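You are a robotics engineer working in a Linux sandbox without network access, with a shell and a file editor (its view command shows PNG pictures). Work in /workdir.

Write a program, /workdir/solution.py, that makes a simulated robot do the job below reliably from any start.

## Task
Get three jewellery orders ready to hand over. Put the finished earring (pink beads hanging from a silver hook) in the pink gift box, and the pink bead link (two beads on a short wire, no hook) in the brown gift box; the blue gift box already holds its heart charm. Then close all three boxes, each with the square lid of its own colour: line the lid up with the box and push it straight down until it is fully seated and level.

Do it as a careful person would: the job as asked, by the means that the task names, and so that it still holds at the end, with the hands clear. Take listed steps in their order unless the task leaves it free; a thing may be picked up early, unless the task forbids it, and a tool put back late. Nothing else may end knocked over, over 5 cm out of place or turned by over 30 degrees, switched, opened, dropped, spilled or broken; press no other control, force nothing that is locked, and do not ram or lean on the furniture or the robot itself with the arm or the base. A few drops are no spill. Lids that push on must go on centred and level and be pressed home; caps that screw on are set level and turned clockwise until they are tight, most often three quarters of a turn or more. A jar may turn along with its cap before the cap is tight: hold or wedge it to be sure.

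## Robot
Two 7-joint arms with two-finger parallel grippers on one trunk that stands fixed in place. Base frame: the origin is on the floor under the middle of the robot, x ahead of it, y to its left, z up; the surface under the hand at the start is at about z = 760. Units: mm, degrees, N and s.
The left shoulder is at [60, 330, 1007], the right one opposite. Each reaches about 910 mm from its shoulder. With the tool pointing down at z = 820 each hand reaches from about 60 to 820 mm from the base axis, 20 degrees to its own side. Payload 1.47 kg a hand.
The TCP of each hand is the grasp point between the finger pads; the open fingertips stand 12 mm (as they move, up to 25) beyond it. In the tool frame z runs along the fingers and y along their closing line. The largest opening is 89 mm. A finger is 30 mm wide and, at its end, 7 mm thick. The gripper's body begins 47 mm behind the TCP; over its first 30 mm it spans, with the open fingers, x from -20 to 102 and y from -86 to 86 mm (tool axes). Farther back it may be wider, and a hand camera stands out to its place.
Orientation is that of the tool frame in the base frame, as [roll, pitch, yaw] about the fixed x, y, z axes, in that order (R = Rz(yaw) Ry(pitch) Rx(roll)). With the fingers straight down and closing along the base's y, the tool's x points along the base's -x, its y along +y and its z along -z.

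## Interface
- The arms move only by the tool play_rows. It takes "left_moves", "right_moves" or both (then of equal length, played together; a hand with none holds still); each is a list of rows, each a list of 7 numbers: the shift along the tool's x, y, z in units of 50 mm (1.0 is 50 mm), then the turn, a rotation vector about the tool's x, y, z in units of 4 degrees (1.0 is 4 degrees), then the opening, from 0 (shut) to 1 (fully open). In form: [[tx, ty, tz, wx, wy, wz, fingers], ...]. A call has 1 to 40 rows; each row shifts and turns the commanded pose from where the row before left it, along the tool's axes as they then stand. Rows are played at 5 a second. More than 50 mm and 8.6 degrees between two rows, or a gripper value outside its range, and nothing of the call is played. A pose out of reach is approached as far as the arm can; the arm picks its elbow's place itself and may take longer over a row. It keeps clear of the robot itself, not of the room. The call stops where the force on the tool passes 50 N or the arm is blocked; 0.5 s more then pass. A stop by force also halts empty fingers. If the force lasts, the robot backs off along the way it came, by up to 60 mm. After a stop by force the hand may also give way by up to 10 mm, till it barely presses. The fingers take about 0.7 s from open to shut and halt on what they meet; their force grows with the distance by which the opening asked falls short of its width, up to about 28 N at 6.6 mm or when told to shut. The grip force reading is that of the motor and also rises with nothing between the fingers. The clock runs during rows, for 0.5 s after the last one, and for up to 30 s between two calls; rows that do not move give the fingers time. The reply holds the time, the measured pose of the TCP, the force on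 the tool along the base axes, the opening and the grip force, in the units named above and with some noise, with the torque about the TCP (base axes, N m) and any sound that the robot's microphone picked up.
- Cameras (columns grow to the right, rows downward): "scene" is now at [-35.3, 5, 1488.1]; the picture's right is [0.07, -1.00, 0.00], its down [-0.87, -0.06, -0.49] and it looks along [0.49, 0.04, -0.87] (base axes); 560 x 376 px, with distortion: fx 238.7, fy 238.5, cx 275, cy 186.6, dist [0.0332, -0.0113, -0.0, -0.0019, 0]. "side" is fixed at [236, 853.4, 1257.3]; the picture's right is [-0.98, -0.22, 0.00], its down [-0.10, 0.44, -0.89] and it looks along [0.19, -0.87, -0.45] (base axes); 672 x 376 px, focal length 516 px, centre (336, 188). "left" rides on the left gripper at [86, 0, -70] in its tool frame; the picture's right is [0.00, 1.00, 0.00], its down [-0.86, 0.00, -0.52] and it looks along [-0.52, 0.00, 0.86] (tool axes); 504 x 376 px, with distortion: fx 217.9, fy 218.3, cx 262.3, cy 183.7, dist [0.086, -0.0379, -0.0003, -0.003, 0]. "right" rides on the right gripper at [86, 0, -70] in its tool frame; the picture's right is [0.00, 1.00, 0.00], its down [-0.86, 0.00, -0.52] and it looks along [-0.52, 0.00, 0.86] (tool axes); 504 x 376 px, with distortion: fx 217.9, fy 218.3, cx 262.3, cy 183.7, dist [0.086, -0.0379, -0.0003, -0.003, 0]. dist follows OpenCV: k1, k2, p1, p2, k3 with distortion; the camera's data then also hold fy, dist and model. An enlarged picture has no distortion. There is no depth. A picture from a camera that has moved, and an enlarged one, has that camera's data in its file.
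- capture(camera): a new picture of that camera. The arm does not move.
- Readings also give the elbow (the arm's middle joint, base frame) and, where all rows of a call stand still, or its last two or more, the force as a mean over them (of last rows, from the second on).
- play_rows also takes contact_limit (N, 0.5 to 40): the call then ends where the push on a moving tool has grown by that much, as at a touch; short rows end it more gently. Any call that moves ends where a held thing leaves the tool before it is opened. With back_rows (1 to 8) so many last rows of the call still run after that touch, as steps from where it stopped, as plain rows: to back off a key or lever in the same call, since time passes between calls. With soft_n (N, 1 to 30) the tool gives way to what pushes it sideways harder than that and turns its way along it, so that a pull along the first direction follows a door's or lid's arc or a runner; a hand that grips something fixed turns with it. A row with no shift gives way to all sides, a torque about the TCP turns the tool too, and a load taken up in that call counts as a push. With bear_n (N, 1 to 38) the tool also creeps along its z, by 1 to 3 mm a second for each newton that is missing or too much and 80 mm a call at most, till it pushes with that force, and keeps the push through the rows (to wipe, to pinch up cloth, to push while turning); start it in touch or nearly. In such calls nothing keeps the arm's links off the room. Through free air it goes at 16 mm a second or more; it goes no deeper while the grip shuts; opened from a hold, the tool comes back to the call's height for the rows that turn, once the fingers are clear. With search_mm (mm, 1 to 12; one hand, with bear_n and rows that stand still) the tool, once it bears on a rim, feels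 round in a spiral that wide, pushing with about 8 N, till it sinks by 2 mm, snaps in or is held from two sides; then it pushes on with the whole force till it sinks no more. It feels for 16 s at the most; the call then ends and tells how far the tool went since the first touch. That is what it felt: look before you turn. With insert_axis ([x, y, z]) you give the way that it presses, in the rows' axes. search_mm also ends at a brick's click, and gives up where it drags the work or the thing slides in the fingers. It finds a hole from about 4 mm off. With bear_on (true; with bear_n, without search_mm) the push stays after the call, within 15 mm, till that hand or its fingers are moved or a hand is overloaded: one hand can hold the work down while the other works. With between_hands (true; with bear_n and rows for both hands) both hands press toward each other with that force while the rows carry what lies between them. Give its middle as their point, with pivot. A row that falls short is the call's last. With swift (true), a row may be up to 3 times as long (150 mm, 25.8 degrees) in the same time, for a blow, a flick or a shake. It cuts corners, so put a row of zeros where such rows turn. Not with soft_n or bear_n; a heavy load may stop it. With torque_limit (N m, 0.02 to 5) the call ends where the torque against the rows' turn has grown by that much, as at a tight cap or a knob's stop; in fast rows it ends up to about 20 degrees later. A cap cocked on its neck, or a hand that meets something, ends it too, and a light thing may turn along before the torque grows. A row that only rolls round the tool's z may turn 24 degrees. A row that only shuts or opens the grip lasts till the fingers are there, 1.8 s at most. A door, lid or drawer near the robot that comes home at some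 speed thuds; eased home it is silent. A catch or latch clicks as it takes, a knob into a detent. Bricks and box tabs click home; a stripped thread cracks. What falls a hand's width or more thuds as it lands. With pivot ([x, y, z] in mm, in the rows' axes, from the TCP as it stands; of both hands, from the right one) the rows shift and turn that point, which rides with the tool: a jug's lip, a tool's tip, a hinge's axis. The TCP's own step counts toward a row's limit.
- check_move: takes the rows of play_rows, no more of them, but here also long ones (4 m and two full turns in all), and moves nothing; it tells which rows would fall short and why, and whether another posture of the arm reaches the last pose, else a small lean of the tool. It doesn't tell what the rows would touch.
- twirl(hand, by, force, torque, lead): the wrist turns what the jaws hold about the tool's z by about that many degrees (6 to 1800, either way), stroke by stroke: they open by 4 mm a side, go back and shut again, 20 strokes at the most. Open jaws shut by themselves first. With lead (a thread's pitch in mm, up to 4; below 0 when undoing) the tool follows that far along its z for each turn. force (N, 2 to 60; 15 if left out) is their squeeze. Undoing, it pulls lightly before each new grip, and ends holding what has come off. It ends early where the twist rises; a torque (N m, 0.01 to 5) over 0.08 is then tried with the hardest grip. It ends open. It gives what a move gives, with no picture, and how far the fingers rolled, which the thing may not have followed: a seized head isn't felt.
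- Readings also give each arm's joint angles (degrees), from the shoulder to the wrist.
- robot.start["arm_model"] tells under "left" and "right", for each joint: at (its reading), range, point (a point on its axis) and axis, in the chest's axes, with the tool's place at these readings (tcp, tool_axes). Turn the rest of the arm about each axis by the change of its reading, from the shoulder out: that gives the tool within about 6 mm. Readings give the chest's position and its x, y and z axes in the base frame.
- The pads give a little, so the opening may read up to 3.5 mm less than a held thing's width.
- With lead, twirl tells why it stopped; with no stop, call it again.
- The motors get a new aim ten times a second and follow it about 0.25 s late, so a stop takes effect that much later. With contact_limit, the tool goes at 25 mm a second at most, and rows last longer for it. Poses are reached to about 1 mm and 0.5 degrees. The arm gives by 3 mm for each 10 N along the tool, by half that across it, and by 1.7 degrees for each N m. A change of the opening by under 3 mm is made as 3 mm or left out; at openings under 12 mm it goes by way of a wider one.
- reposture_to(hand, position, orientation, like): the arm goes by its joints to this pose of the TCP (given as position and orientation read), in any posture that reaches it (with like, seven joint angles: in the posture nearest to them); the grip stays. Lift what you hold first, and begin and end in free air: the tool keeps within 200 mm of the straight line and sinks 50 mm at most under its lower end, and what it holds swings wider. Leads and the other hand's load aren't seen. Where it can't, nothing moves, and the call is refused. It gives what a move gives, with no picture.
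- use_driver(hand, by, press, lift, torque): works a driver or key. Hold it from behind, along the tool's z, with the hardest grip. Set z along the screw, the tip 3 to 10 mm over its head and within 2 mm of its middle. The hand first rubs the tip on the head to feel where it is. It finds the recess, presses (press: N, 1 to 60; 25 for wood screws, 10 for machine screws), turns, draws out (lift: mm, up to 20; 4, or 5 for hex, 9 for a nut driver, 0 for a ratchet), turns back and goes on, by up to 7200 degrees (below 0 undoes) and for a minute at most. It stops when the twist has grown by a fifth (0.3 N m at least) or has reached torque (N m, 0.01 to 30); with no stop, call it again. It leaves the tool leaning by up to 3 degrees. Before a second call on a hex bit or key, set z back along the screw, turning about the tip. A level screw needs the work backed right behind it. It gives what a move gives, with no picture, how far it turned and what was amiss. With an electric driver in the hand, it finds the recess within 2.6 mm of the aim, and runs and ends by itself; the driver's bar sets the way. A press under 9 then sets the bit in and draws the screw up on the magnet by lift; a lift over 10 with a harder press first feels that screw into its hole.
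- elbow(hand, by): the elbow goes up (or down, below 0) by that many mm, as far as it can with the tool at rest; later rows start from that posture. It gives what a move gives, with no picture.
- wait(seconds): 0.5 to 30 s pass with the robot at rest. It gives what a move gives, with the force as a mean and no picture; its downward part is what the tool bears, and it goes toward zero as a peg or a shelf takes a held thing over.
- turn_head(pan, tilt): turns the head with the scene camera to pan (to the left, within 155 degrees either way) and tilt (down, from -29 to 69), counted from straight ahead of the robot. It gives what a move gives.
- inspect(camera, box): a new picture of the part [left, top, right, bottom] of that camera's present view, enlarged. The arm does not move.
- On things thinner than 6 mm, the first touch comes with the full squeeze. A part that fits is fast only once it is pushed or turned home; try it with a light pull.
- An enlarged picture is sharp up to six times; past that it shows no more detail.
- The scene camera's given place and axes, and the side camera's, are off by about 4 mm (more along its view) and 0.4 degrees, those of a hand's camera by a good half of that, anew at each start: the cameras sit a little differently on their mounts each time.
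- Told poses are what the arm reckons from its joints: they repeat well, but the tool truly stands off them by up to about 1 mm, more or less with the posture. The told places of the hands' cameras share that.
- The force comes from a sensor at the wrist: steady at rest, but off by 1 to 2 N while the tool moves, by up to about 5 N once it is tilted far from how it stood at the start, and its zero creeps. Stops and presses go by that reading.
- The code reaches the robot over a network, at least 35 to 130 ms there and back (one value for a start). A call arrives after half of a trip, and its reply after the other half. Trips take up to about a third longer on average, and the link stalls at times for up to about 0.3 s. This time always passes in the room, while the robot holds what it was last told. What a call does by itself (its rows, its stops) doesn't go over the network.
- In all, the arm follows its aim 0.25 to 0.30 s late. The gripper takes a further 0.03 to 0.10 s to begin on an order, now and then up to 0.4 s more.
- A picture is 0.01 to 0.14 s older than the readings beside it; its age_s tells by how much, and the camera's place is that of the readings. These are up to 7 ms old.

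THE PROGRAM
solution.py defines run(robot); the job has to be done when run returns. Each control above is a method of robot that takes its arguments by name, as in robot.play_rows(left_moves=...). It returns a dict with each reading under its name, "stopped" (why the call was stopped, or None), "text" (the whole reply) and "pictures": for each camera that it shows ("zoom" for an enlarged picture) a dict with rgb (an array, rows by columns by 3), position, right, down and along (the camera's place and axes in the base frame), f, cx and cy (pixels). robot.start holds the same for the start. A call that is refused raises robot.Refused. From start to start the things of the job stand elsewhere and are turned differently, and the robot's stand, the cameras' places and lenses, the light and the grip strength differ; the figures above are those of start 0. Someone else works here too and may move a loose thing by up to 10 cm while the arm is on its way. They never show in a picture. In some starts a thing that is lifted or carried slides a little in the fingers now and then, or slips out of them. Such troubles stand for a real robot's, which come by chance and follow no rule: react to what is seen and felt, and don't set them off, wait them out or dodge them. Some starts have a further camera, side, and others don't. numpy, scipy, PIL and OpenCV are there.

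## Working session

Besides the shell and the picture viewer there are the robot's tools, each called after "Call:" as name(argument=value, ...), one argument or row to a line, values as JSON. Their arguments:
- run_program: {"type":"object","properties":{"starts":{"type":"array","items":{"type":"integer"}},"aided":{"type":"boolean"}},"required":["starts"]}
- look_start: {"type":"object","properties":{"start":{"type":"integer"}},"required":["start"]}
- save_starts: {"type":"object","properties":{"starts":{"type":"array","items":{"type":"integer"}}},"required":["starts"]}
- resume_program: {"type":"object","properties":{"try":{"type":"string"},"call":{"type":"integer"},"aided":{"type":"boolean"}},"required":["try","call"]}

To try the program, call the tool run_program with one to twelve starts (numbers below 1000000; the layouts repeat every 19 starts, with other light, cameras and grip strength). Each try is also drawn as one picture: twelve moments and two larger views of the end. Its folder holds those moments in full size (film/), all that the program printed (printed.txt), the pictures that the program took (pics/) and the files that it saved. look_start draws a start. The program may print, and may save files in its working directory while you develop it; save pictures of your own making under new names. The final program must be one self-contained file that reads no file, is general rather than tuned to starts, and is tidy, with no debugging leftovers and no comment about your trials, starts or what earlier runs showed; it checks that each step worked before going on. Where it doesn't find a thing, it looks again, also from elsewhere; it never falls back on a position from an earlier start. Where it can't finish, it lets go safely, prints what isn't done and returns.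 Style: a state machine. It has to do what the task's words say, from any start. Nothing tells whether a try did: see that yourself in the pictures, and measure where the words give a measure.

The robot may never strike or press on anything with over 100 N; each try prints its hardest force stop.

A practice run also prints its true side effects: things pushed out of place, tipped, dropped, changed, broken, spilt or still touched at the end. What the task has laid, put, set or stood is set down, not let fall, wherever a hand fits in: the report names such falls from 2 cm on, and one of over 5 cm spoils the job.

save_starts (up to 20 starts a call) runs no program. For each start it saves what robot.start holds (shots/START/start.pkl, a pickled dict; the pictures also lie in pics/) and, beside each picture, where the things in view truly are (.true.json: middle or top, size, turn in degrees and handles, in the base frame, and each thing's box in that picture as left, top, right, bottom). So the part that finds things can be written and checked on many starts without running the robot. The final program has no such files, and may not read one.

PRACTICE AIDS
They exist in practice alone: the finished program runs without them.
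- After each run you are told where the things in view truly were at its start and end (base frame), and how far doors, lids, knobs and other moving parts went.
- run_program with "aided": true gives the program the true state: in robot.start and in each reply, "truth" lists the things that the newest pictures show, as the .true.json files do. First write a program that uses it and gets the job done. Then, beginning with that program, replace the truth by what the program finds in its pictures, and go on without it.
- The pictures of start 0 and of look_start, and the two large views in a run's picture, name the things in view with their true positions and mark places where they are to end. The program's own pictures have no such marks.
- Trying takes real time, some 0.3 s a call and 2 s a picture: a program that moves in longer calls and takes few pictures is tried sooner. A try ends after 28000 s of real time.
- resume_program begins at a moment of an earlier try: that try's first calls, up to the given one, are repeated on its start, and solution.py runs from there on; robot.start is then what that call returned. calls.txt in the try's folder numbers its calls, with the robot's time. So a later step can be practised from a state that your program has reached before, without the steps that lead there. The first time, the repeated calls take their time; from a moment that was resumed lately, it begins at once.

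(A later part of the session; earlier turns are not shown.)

```bash
cd /workdir && cat build.sh && cat control.py
```

```text
#!/bin/bash
# ./build.sh dev | final
cd /workdir
if [ "$1" = final ]; then cat vision.py control.py > solution.py; else cat vision.py control.py debug.py $2 > solution.py; fi
cat vision.py control.py > prog.py
python3 -m py_compile solution.py && wc -l solution.py


# -------------------------------------------------------------------- the arms
# A hand's pose is upright here: z up from the TCP, y along the closing line and
# x away from the hand camera. TOOL turns that into the robot's own tool frame.
TOOL = Pose(np.zeros(3), Rotation.from_euler("y", 180, degrees=True))
FULL_OPENING = 88.8
FINGER_HALF, FINGER_THICK, FINGER_THICK_ABOVE = 15.0, 7.2, 12.4
ARM_LENGTH, WRIST_OFFSET, HAND_LENGTH = 640.0, 76.0, 247.0
MOST_LEAN = 25.0
PARK_JOINTS = {"left": [12, -45, -31, 133, -22, 88, -146],
               "right": [40, -63, -41, 133, -36, 100, -124]}
CRUISE, LOOK = TABLE + 170, TABLE + 75      # TCP heights for long moves and for close looks


class Setback(Exception):
    """A step did not work out."""


def finger_reach(opening):
    """How far the fingertips stand beyond the TCP; they swing on 55 mm links."""
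    return np.sqrt(55.0 ** 2 - (opening / 2 - 9.0) ** 2) - 29.7


def finger_outline(pose, view):
    """The edges of the open fingertips that the hand camera sees against the bench."""
    x, z = -FINGER_HALF, -finger_reach(FULL_OPENING)
    edges = []
    for side in (1, -1):
        pad, back = side * (FULL_OPENING / 2 + 1.1), side * (FULL_OPENING / 2 + FINGER_THICK)
        edges += [((x, back - 4.8 * side, z), (x, back - 1.2 * side, z), (-1, 0, -1)),
                  ((x, back, z + 1), (x, back, z + 15), (0, side, 0)),
                  ((x + 4, pad, z), (-x - 4, pad, z), (0, -side, 0))]
    return np.array(edges, float)


class Arm:
    def __init__(self, robot, name):
        self.robot, self.name = robot, name
        self.side = 1 if name == "left" else -1
        self.shoulder = np.array([60.0, 330.0 * self.side, 1007.0])
        self.reading = robot.start
        self.asked = FULL_OPENING
        self.lens = robot.start["pictures"][name]
        self.mount = self.pose.inverse() * told_camera(self.lens)
        self.calibrated = self.parked = False

    @property
    def pose(self):
        turn = Rotation.from_euler("xyz", self.reading[self.name + "_orientation"], degrees=True)
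        return Pose(np.array(self.reading[self.name + "_position"], float), turn) * TOOL

    @property
    def opening(self):
        return self.reading[self.name + "_opening"]

    @property
    def tips(self):
        return self.pose.apply(-finger_reach(self.opening) * UP)

    # Reach
    def lean(self, point):
        """The least outward lean of the hand that brings the TCP to this point."""
        angles = np.radians(np.arange(0, 60, 0.25))
        out = (apart(point, self.shoulder) - HAND_LENGTH * np.sin(angles)
               - WRIST_OFFSET * np.cos(angles))
        up = (point[2] - self.shoulder[2] + HAND_LENGTH * np.cos(angles)
              - WRIST_OFFSET * np.sin(angles))
        return float(np.degrees(min(angles[np.hypot(out, up) <= ARM_LENGTH], default=np.pi / 2)))

    def reaches(self, point, lean=MOST_LEAN):
        return (self.lean(at_height(point, TABLE + 40)) <= lean
                and apart(point, self.shoulder) > 150)

    def azimuth(self, point):
        return np.degrees(np.arctan2(point[1] - self.shoulder[1], point[0] - self.shoulder[0]))

    def stance(self, point, yaw, below=0.0):
        """The most upright pose that has the spot so far below the TCP at this point."""
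        across = np.cross(heading(self.azimuth(point)), UP)
        lean = Rotation.from_rotvec(across * self.lean(point + below * UP), degrees=True)
        turn = lean * Rotation.from_euler("z", yaw, degrees=True)
        return Pose(point + turn.apply(below * UP), turn)

    def yaw_for(self, point, yaw, period):
        """Of the yaws a period apart, the first that the wrist can take at this point."""
        least = self.azimuth(point) + 20 * self.side
        return least + self.side * (self.side * (yaw - least) % period)

    # Motion
    def coordinates(self, pose):
        """Place, lean and yaw, with the yaw counted the way that the wrist can turn."""
        up = pose.r.apply(UP)
        lean = np.cross(UP, up) / np.sinc(np.arccos(min(up[2], 1.0)) / np.pi)
        yaw = Pose(pose.p, Rotation.from_rotvec(-lean) * pose.r).yaw
        middle = self.azimuth(pose.p) + 130 * self.side
        return np.array([*pose.p, *np.degrees(lean), middle + wrap(yaw - middle)])

    def play(self, rows, **options):
        self.parked = False
        for first in range(0, len(rows), 40):
            batch = [[*map(float, row), self.asked / FULL_OPENING] for row in rows[first:][:40]]
            self.reading = self.robot.play_rows(**{self.name + "_moves": batch}, **options)
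            if self.reading["stopped"]:
                break
        return self.reading["stopped"]

    def move(self, *waypoints, step=40.0, **options):
        """Straight lines from where the hand is; tells why it was stopped, if it was."""
        stations = [self.coordinates(pose) for pose in (self.pose, *waypoints)]
        path = stations[:1]
        for a, b in zip(stations, stations[1:]):
            count = max(np.linalg.norm((b - a)[:3]) / step, np.linalg.norm((b - a)[3:]) / 7.5)
            path += list(np.linspace(a, b, int(count) + 2)[1:])
        poses = [Pose(c[:3], Rotation.from_rotvec(c[3:6], degrees=True)
                      * Rotation.from_euler("z", c[6], degrees=True)) * TOOL for c in path]
        steps = [a.inverse() * b for a, b in zip(poses, poses[1:])]
        return self.play([[*s.p / 50, *s.r.as_rotvec(degrees=True) / 4] for s in steps], **options)

    def miss(self, target):
        error = target.inverse() * self.pose
        return np.linalg.norm(error.p), np.degrees(error.r.magnitude())

    def go(self, *waypoints, step=40.0):
        """Move through free air, and make sure that the hand got there."""
        for path in (waypoints, waypoints[-1:]):
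            stopped = self.move(*path, step=step)
            if stopped:
                raise Setback(f"the {self.name} arm was stopped: {stopped}")
            if max(self.miss(waypoints[-1])) < 3.0:
                return
        raise Setback(f"the {self.name} arm fell short of its aim")

    def above(self, pose, height):
        return self.stance(at_height(pose.p, height), self.coordinates(pose)[6])

    def travel(self, target, height, step=40.0):
        """Go to a pose, crossing the bench with the TCP no lower than this height."""
        path = [self.above(pose, height) for pose in (self.pose, target) if pose.p[2] < height - 3]
        self.go(*path, target, step=step)

    def hover(self, point, yaw, height=LOOK, beyond=0.0, step=40.0):
        """Stand over a point, or so far beyond it that the camera has a free view."""
        target = self.stance(at_height(point, height) + beyond * heading(yaw), yaw)
        self.travel(target, CRUISE if self.parked else height, step)

    def touch(self, target, force=3.0, step=2.0):
        """Move gently toward a pose; tells whether something was met on the way."""
        return bool(self.move(target, step=step, contact_limit=force))

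    def grip(self, opening, sink=0.0):
        self.asked = opening
        self.play([[0, 0, sink / 50, 0, 0, 0]] + [[0] * 6] * (4 if sink else 1))
        return self.opening

    def park(self):
        """Take the arm out of the head camera's view and the other arm's way."""
        if self.parked:
            return
        if self.pose.p[2] < CRUISE:
            self.move(self.above(self.pose, CRUISE))
        self.asked = FULL_OPENING
        place = Pose.level([300, 500 * self.side, 1060], 45 * self.side)
        if self.pose.p[2] < 1000:
            self.move(self.above(self.pose.moved(0.4 * (place.p - self.pose.p)), 1000))
        try:
            self.reading = self.robot.reposture_to(
                hand=self.name, position=place.p.tolist(), like=PARK_JOINTS[self.name],
                orientation=(place * TOOL).r.as_euler("xyz", degrees=True).tolist())
        except self.robot.Refused:
            self.move(place)
        self.parked = True

    # Sight
    def picture_of(self, points):
        """An enlarged view from the hand camera, just wide enough for these points."""
        camera = self.pose * self.mount
        local = camera.inverse().apply(points)
        pixels = (self.lens["f"] * local[:, :2] / np.maximum(local[:, 2:], 20)
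                  + [self.lens["cx"], self.lens["cy"]])
        whole = np.array(self.lens["rgb"].shape[1::-1])
        low, high = np.clip([pixels.min(0) - 6, pixels.max(0) + 6], 0, whole)
        size = whole * max(0.17, *((high - low) / whole))
        corner = np.clip((low + high - size) / 2, 0, whole - size)
        reply = self.robot.inspect(camera=self.name, box=[int(n) for n in (*corner, *corner + size)])
        return View(reply["pictures"]["zoom"], camera)

    def calibrate(self):
        """Put the camera where its view of the open fingertips says that it is."""
        hand = self.pose
        view = self.picture_of(hand.apply(block(FINGER_HALF, 58, -15, 5)))
        fit = fit_edges(view, hand, finger_outline, dark_edge, (7, 4, 2, 1, 0.7), SHIFT)
        if fit.share > 0.85:
            self.mount = self.mount.moved(hand.r.inv().apply(hand.p - fit.pose.p))
            self.calibrated = True

    def look(self, points):
        """A view of these points that is blind where the fingers are in the way."""
        if not self.calibrated and self.opening > FULL_OPENING - 1:
            self.calibrate()
        z = -finger_reach(self.opening)
        fingers = [block(FINGER_HALF + 1, thick / 2 + 1, z + start - 1, z + 60)
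                   + [0, side * (self.opening + thick) / 2, 0] for side in (1, -1)
                   for thick, start in ((FINGER_THICK, 0), (FINGER_THICK_ABOVE, 17), (50, 40))]
        return self.picture_of(points).without(*map(self.pose.apply, fingers))

    def look_around(self, point, radius):
        return self.look(at_height(point, TABLE) + block(radius, radius, 0, 10))


# --------------------------------------------------------------------- the job
BENCH = np.array([170.0, -620.0]), np.array([880.0, 660.0])
ORDERS = {"earring": "pink", "link": "brown"}
TRIES = 6                       # setbacks that one step may have before it is given up
LID_OPENING, LID_GRIP = 81.0, 68.5
PRESS = 20.0


class State(Enum):
    SURVEY = auto()
    SEARCH = auto()
    CHOOSE = auto()
    FIND_JEWEL = auto()
    PICK_JEWEL = auto()
    PUT_JEWEL = auto()
    CHECK_JEWEL = auto()
    FIND_LID = auto()
    PICK_LID = auto()
    ALIGN_LID = auto()
    PUSH_LID = auto()
    PRESS_LID = auto()
    CHECK_LID = auto()
    RECOVER = auto()
    FINISH = auto()


@dataclass
class Load:
    """What a hand holds: its pose in the hand, its width, and where the hand took it."""
    in_hand: Pose
    width: float
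    taken_at: Pose


class Job:
    def __init__(self, robot):
        self.robot = robot
        self.arms = [Arm(robot, "left"), Arm(robot, "right")]
        self.todo = [*ORDERS, *HUES]            # two pieces to pack, then three boxes to close
        self.given_up = []
        self.setbacks = dict.fromkeys(self.todo, 0)
        self.boxes, self.lids, self.leads = {}, {}, []      # the overview of the bench
        self.clutter = None
        self.box = self.lid = self.jewel = self.view = self.load = None     # seen from close by
        self.failed_grasps = []

    def run(self):
        state = State.SURVEY
        while state is not State.FINISH:
            try:
                state = getattr(self, state.name.lower())()
            except (Setback, self.robot.Refused) as trouble:
                print(f"{self.step}: {trouble}")
                state = State.RECOVER
        self.finish()

    @property
    def step(self):
        return self.todo[0]

    @property
    def colour(self):
        return ORDERS.get(self.step, self.step)

    def take_arm(self, source, goal):
        """Work with the arm that best reaches both places, or at least the first."""
        self.arm = min(self.arms, key=lambda arm: (
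            not arm.reaches(source), max(apart(arm.shoulder, p) for p in (source, goal))))
        for arm in self.arms:
            if arm is not self.arm:
                arm.park()

    # The overview
    def note(self, view, low, high, step):
        """Add what a view shows of the things that are still needed."""
        self.boxes.update({colour: box for colour, box in find_boxes(view, low, high)[::-1] if colour})
        for colour in set(HUES) & set(self.todo):
            fit = find_lid(view, colour, low, high)
            if fit:
                self.lids[colour] = fit.pose
        if self.step in ORDERS:
            self.leads += [jewel for jewel in find_jewels(view, low, high, step, 0.25)
                           if any(arm.reaches(jewel.pose.p) for arm in self.arms)]

    def has_leads(self):
        return self.colour in self.boxes and (
            self.leads if self.step in ORDERS else self.colour in self.lids)

    def survey(self):
        for arm in self.arms:
            arm.park()
        self.robot.turn_head(pan=0, tilt=55)
        tiles = [self.robot.inspect(camera="scene", box=[u, v, u + 140, v + 94])["pictures"]["zoom"]
                 for v in (110, 185) for u in (80, 200, 320)]
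        view = View.stitched(tiles)
        self.lids, self.leads = {}, []
        self.note(view, *BENCH, 1.0)
        known = ([pose.apply(1.1 * BOX_SOLID) for pose in self.boxes.values()]
                 + [pose.apply(1.1 * LID_SOLID) for pose in self.lids.values()])
        self.clutter = Clutter(view.without(*known), *BENCH, 1.0)
        return State.CHOOSE

    def search(self):
        """Look over the bench with the hand cameras for what the head camera missed."""
        for y, x in product((-130, -400, 130, 400), (400, 650)):
            spot = np.array([x, y, TABLE])
            self.take_arm(spot, spot)
            self.arm.hover(spot, self.arm.yaw_for(spot, 0, 1), CRUISE + 30)
            self.note(self.arm.look_around(spot, 150), spot - 190, spot + 190, 1.0)
            if self.has_leads():
                return State.CHOOSE
        raise Setback("a thing is nowhere to be seen")

    def choose(self):
        if not self.todo:
            return State.FINISH
        if not self.has_leads():
            return State.SEARCH
        return State.FIND_JEWEL if self.step in ORDERS else State.FIND_LID

    def step_done(self):
        self.todo.pop(0)
        self.failed_grasps = []
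        return State.CHOOSE

    def roomy_yaw(self, square):
        """The hand's yaw, in line with a box or lid, that leaves the fingers most room."""
        others = [pose for pose in (*self.boxes.values(), *self.lids.values()) if pose is not square]
        finger = patch(FINGER_HALF + 2, LID_HALF + 2, LID_OPENING / 2 + FINGER_THICK_ABOVE + 2)

        def crowding(yaw):
            points = Pose.level(square.p, yaw).apply(np.vstack([finger, -finger]))
            overlap = sum(np.maximum(-outside(pose, LID_HALF, points), 0).sum() for pose in others)
            return max(0.0, overlap + self.clutter.at(points).sum() - 15)

        first = self.arm.yaw_for(square.p, square.yaw, 90)
        yaws = sorted((first, first + 90 * self.arm.side), key=crowding)
        return yaws[self.setbacks[self.step] % 3 == 2]

    # Carrying
    def holding(self):
        return self.load is not None and self.arm.opening > self.load.width - 2.5

    def sight_box(self, point, radius):
        """The box of the present colour near a point, as the hand camera sees it now."""
        if not self.holding():
            raise Setback("it slipped out of the fingers")
        held = [(self.arm.pose * self.load.in_hand).apply(LID_SOLID)] if self.step in HUES else []
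        self.view = self.arm.look(np.vstack([point + block(radius, radius, 0, 0), *held]))
        others = [box for colour, box in self.boxes.items() if colour != self.colour]
        for colour, box in find_boxes(self.view.without(*held), point - radius - 25,
                                      point + radius + 25, LEVEL):
            if colour == self.colour or not (colour or any(apart(box.p, o.p) < 40 for o in others)):
                return box
        return None

    def scan_for_box(self, point, yaw, height):
        for beyond in (40, 110, -30, 180):
            self.arm.hover(point, yaw, height, beyond, step=25)
            box = self.sight_box(point, 150)
            if box:
                return box
        del self.boxes[self.colour]
        raise Setback(f"the {self.colour} box is not where it was")

    def approach_box(self, height):
        """Stand just beyond the box, in line with it, till two looks at it agree."""
        box, last = self.boxes[self.colour], None
        for _ in range(6):
            if not self.arm.reaches(box.p, 10):
                raise Setback(f"the {self.colour} box is out of this hand's reach")
            roomy = self.roomy_yaw(self.boxes[self.colour])
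            yaw = roomy + wrap(box.yaw - roomy, 90)
            self.arm.hover(box.p, yaw, height, 40, step=25)
            box = self.sight_box(box.p, 50) or self.scan_for_box(box.p, yaw, height)
            if apart(box.p, self.boxes[self.colour].p) > 20:
                self.boxes[self.colour] = Pose.level(at_height(box.p, RIM), box.yaw)
            elif last and apart(box.p, last.p) < 0.8:
                self.box = Pose.level(box.p, yaw + wrap(box.yaw - yaw, 90))
                return
            last = box
        raise Setback(f"the {self.colour} box can't be measured")

    def let_go(self, opening):
        self.arm.grip(opening)
        self.load = None
        self.arm.go(self.arm.pose.moved(25 * UP), self.arm.above(self.arm.pose, LOOK + 10), step=15)
        self.arm.asked = FULL_OPENING

    # Jewellery
    def nearest_jewel(self, point, radius):
        self.view = self.arm.look_around(point, radius + 15)
        jewels = find_jewels(self.view, point - radius - 25, point + radius + 25, 0.5, 0.42)
        return next((jewel for jewel in jewels if apart(jewel.pose.p, point) < radius), None)

    def find_jewel(self):
        lead = max(self.leads, key=lambda jewel: jewel.score + 0.25 * (jewel.kind == self.step))
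        point = lead.pose.p
        self.take_arm(point, self.boxes[self.colour].p)
        self.arm.hover(point, self.arm.yaw_for(point, lead.pose.yaw, 180))
        self.leads = [other for other in self.leads if apart(other.pose.p, point) > 30]
        self.jewel = self.nearest_jewel(point, 35)
        if self.jewel is None:
            raise Setback("no pair of beads where one was seen")
        if self.jewel.kind != self.step:
            self.leads.append(self.jewel)
            raise Setback(f"those beads are the {self.jewel.kind}")
        return State.PICK_JEWEL

    def plan_grasp(self):
        """Where the fingertips come down round the beads, clear of all that lies near."""
        beads = self.jewel.pose
        yaw = self.arm.yaw_for(beads.p, beads.yaw, 180)
        clutter = Clutter(self.view.without(beads.apply(block(8, 4.5, -3, 3))),
                          beads.p - 45, beads.p + 45, 0.5)
        clutter.layer = cv2.GaussianBlur(clutter.layer, (0, 0), 2.0)
        options = []
        for opening, turn in product((18.0, 13.0), range(-30, 31, 10)):
            stance = self.arm.stance(beads.p, yaw + turn, finger_reach(opening))
            soles = stance.r.apply(patch(FINGER_HALF, -opening / 2 - 7, opening / 2 + 7))
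            play = opening / 2 - BEAD_RADIUS - 2.0 - 6 * abs(np.sin(np.radians(turn)))
            for along, across in product(range(-14, 15, 2), (-play, 0, play)[:3 * (play > 0)]):
                shift = stance.r.apply([along, across, 0])
                centre = beads.p + shift
                lifted = -(soles + shift)[:, 2].min()
                cost = (clutter.at(centre + soles).sum() + (along / 7) ** 4 + (turn / 12) ** 2
                        + 0.4 * across ** 2 + 0.8 * (18 - opening) + 3 * lifted ** 2
                        + sum(40 for failed in self.failed_grasps if apart(failed, centre) < 4))
                options.append((cost, centre, yaw + turn, opening))
        return min(options, key=lambda option: option[0])[1:]

    def pick_jewel(self):
        arm, point = self.arm, self.jewel.pose.p
        arm.hover(point, arm.yaw_for(point, self.jewel.pose.yaw, 180), LOOK - 10)
        self.jewel = self.nearest_jewel(point, 25)
        if self.jewel is None:
            raise Setback("the beads are gone")
        centre, yaw, opening = self.plan_grasp()
        self.failed_grasps.append(centre)
        down = arm.stance(at_height(centre, TABLE), yaw, finger_reach(opening))
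        arm.grip(opening)
        arm.go(down.moved(40 * UP))
        if arm.touch(down.moved(8 * UP), step=5) or not arm.touch(down.moved(-4 * UP), 2.5, 1.0):
            raise Setback("the fingers did not get down to the beads")
        slope_across = abs(down.r.apply([0, 1.0, 0])[2])
        width = arm.grip(0.0, sink=(opening / 2 - BEAD_RADIUS) * slope_across)
        if not 3.5 < width < 8.0:
            arm.grip(opening)
            raise Setback("the fingers did not close on the beads")
        self.load = Load(arm.pose.inverse() * self.jewel.pose, width, arm.pose)
        arm.go(arm.pose.moved(20 * UP), step=6)
        return State.PUT_JEWEL

    def put_jewel(self):
        arm = self.arm
        hanging = 32 if self.step == "earring" else 0
        self.approach_box(RIM + 14 + hanging + finger_reach(0))
        pivot = self.load.in_hand.apply([8.0 if hanging else 0.0, 0, 0])
        spot = self.box.apply([-np.clip(pivot[0], -10, 10), 0, 0])
        down = arm.stance(at_height(spot, TABLE), self.box.yaw, finger_reach(self.load.width))
        arm.go(at_level := Pose(at_height(down.p, arm.pose.p[2]), down.r), step=15)
        arm.touch(down.moved(9 * UP), 2.5, 5)
        while arm.pose.p[2] > down.p[2] + 1.8 and arm.reading[arm.name + "_force"][2] < 12:
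            arm.move(arm.pose.moved(-1.5 * UP))
        arm.look(arm.pose.apply(block(30, 30, -50, 0)))
        arm.move(arm.pose.moved(UP))
        self.let_go(15.0)
        return State.CHECK_JEWEL

    def check_jewel(self):
        for turn in (0, 90):
            self.arm.hover(self.box.p, self.arm.yaw_for(self.box.p, self.box.yaw + turn, 180),
                           LOOK + 10, beyond=60)
            view = self.arm.look(self.box.apply(BOX_SOLID))
            jewels = find_jewels(view, self.box.p - 36, self.box.p + 36, 0.5, 0.35)
            if any(outside(self.box, BOX_HALF - 3, jewel.pose.p) < 0 for jewel in jewels):
                return self.step_done()
        raise Setback("it is not to be seen in its box")

    # Lids
    def sight_lid(self, point, radius):
        fit = find_lid(self.arm.look_around(point, radius), self.colour,
                       point - radius - 30, point + radius + 30, free=LEVEL)
        return fit and fit.pose

    def find_lid(self):
        """Stand over the lid, in line with it, till two looks at it agree."""
        lid, last = self.lids[self.colour], None
        for _ in range(5):
            self.take_arm(lid.p, self.boxes[self.colour].p)
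            roomy = self.roomy_yaw(self.lids[self.colour])
            yaw = roomy + wrap(lid.yaw - roomy, 90)
            self.arm.hover(lid.p, yaw, LOOK - 12 * bool(last))
            lid = self.sight_lid(lid.p, 55) or self.sight_lid(lid.p, 150)
            if lid is None:
                break
            if apart(lid.p, self.lids[self.colour].p) > 20:
                self.lids[self.colour] = lid
            elif last and apart(lid.p, last.p) < 1.0:
                self.lid = Pose.level(lid.p, yaw + wrap(lid.yaw - yaw, 90))
                return State.PICK_LID
            last = lid
        raise Setback("the lid is not where it was")

    def pick_lid(self):
        arm = self.arm
        down = self.lid.moved((finger_reach(2 * LID_HALF) + 3 - LID_HEIGHT) * UP)
        arm.grip(LID_OPENING)
        arm.go(down.moved(35 * UP))
        arm.touch(down.moved(14 * UP), step=5)
        arm.touch(down, step=3)
        if arm.pose.p[2] > down.p[2] + 3:
            raise Setback("the fingers did not get down beside the lid")
        width = arm.grip(LID_GRIP)
        if abs(width - 2 * LID_HALF + 1.5) > 2.0:
            arm.grip(LID_OPENING)
            raise Setback("the fingers did not close on the lid")
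        self.load = Load(arm.pose.inverse() * self.lid, width, arm.pose)
        del self.lids[self.colour]
        arm.go(arm.pose.moved(15 * UP), step=6)
        return State.ALIGN_LID

    def align_lid(self):
        arm, load = self.arm, self.load
        self.approach_box(RIM + 14 + LID_HEIGHT - load.in_hand.p[2])
        fit = fit_lid(self.view, arm.pose * load.in_hand, self.colour, FREE)
        if fit.share < 0.7:
            raise Setback("the lid in the hand can't be measured")
        load.in_hand = arm.pose.inverse() * fit.pose
        view = self.view.without(fit.pose.apply(LID_SOLID))
        self.box = fit_box(view, self.box, LEVEL, 1.5).pose
        arm.go(self.lid_over_box(14), step=15)
        for gap in (9, 6, 4, 2.5, 2.5, 2.5, 2.5):
            arm.go(self.lid_over_box(gap))
        return State.PUSH_LID

    def lid_over_box(self, gap):
        """The hand's pose that holds the lid level and in line, its edge so far over the rim."""
        return self.box.moved((gap + LID_HEIGHT) * UP) * self.load.in_hand.inverse()

    def push_lid(self):
        arm = self.arm
        seated = self.lid_over_box(LID_SEATED - RIM - LID_HEIGHT)
        for k in range(14):
            arm.move(arm.pose.moved(-1.2 * UP))
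            if arm.reading[arm.name + "_force"][2] > 22:
                break
        short = arm.pose.p[2] - seated.p[2]
        if short > 7:
            arm.go(self.lid_over_box(14), step=5)
            raise Setback("the lid sat on the rim")
        self.let_go(LID_OPENING - 2)
        return State.PRESS_LID

    def press_lid(self):
        arm = self.arm
        down = arm.stance(at_height(self.box.p, LID_SEATED), self.box.yaw, finger_reach(0))
        arm.grip(0.0)
        arm.go(down.moved(14 * UP))
        if not arm.touch(down.moved(-4 * UP), step=1.5):
            raise Setback("no lid is to be felt on the box")
        arm.play([[0] * 6] * 8, bear_n=PRESS)
        arm.go(down.moved(15 * UP), step=8)
        arm.asked = FULL_OPENING
        return State.CHECK_LID

    def check_lid(self):
        arm = self.arm
        arm.hover(self.box.p, self.box.yaw, LOOK + 10, beyond=60)
        seated = self.box.moved((LID_SEATED - RIM) * UP)
        view = arm.look(seated.apply(1.2 * LID_SOLID))
        fit = fit_lid(view, seated, self.colour, FREE)
        if fit.share > 0.7 and fit.pose.tilt < 1.5 and fit.pose.p[2] < seated.p[2] + 1.2:
            return self.step_done()
        raise Setback("the lid is not seated")

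    # Trouble
    def recover(self):
        arm = self.arm
        if self.holding():
            try:
                arm.travel(self.load.taken_at.moved(35 * UP), RIM + 40, step=25)
            except Setback:
                pass
            arm.touch(arm.pose.moved((TABLE - 3 - arm.tips[2]) * UP))
        if arm.opening < FULL_OPENING - 9:
            arm.grip(arm.opening + 8)
        self.load = None
        self.setbacks[self.step] += 1
        if self.setbacks[self.step] >= TRIES:
            self.given_up += [step for step in self.todo if step in (self.step, self.colour)]
            self.todo = [step for step in self.todo if step not in self.given_up]
        return State.SURVEY if self.todo else State.FINISH

    def finish(self):
        for arm in self.arms:
            arm.park()
        for step in self.given_up:
            print(f"Not done: the {step} is not in its box." if step in ORDERS
                  else f"Not done: the {step} box is not closed.")
        if not self.given_up:
            print("Both pieces are packed and all three boxes are closed.")


def run(robot):
    Job(robot).run()
```

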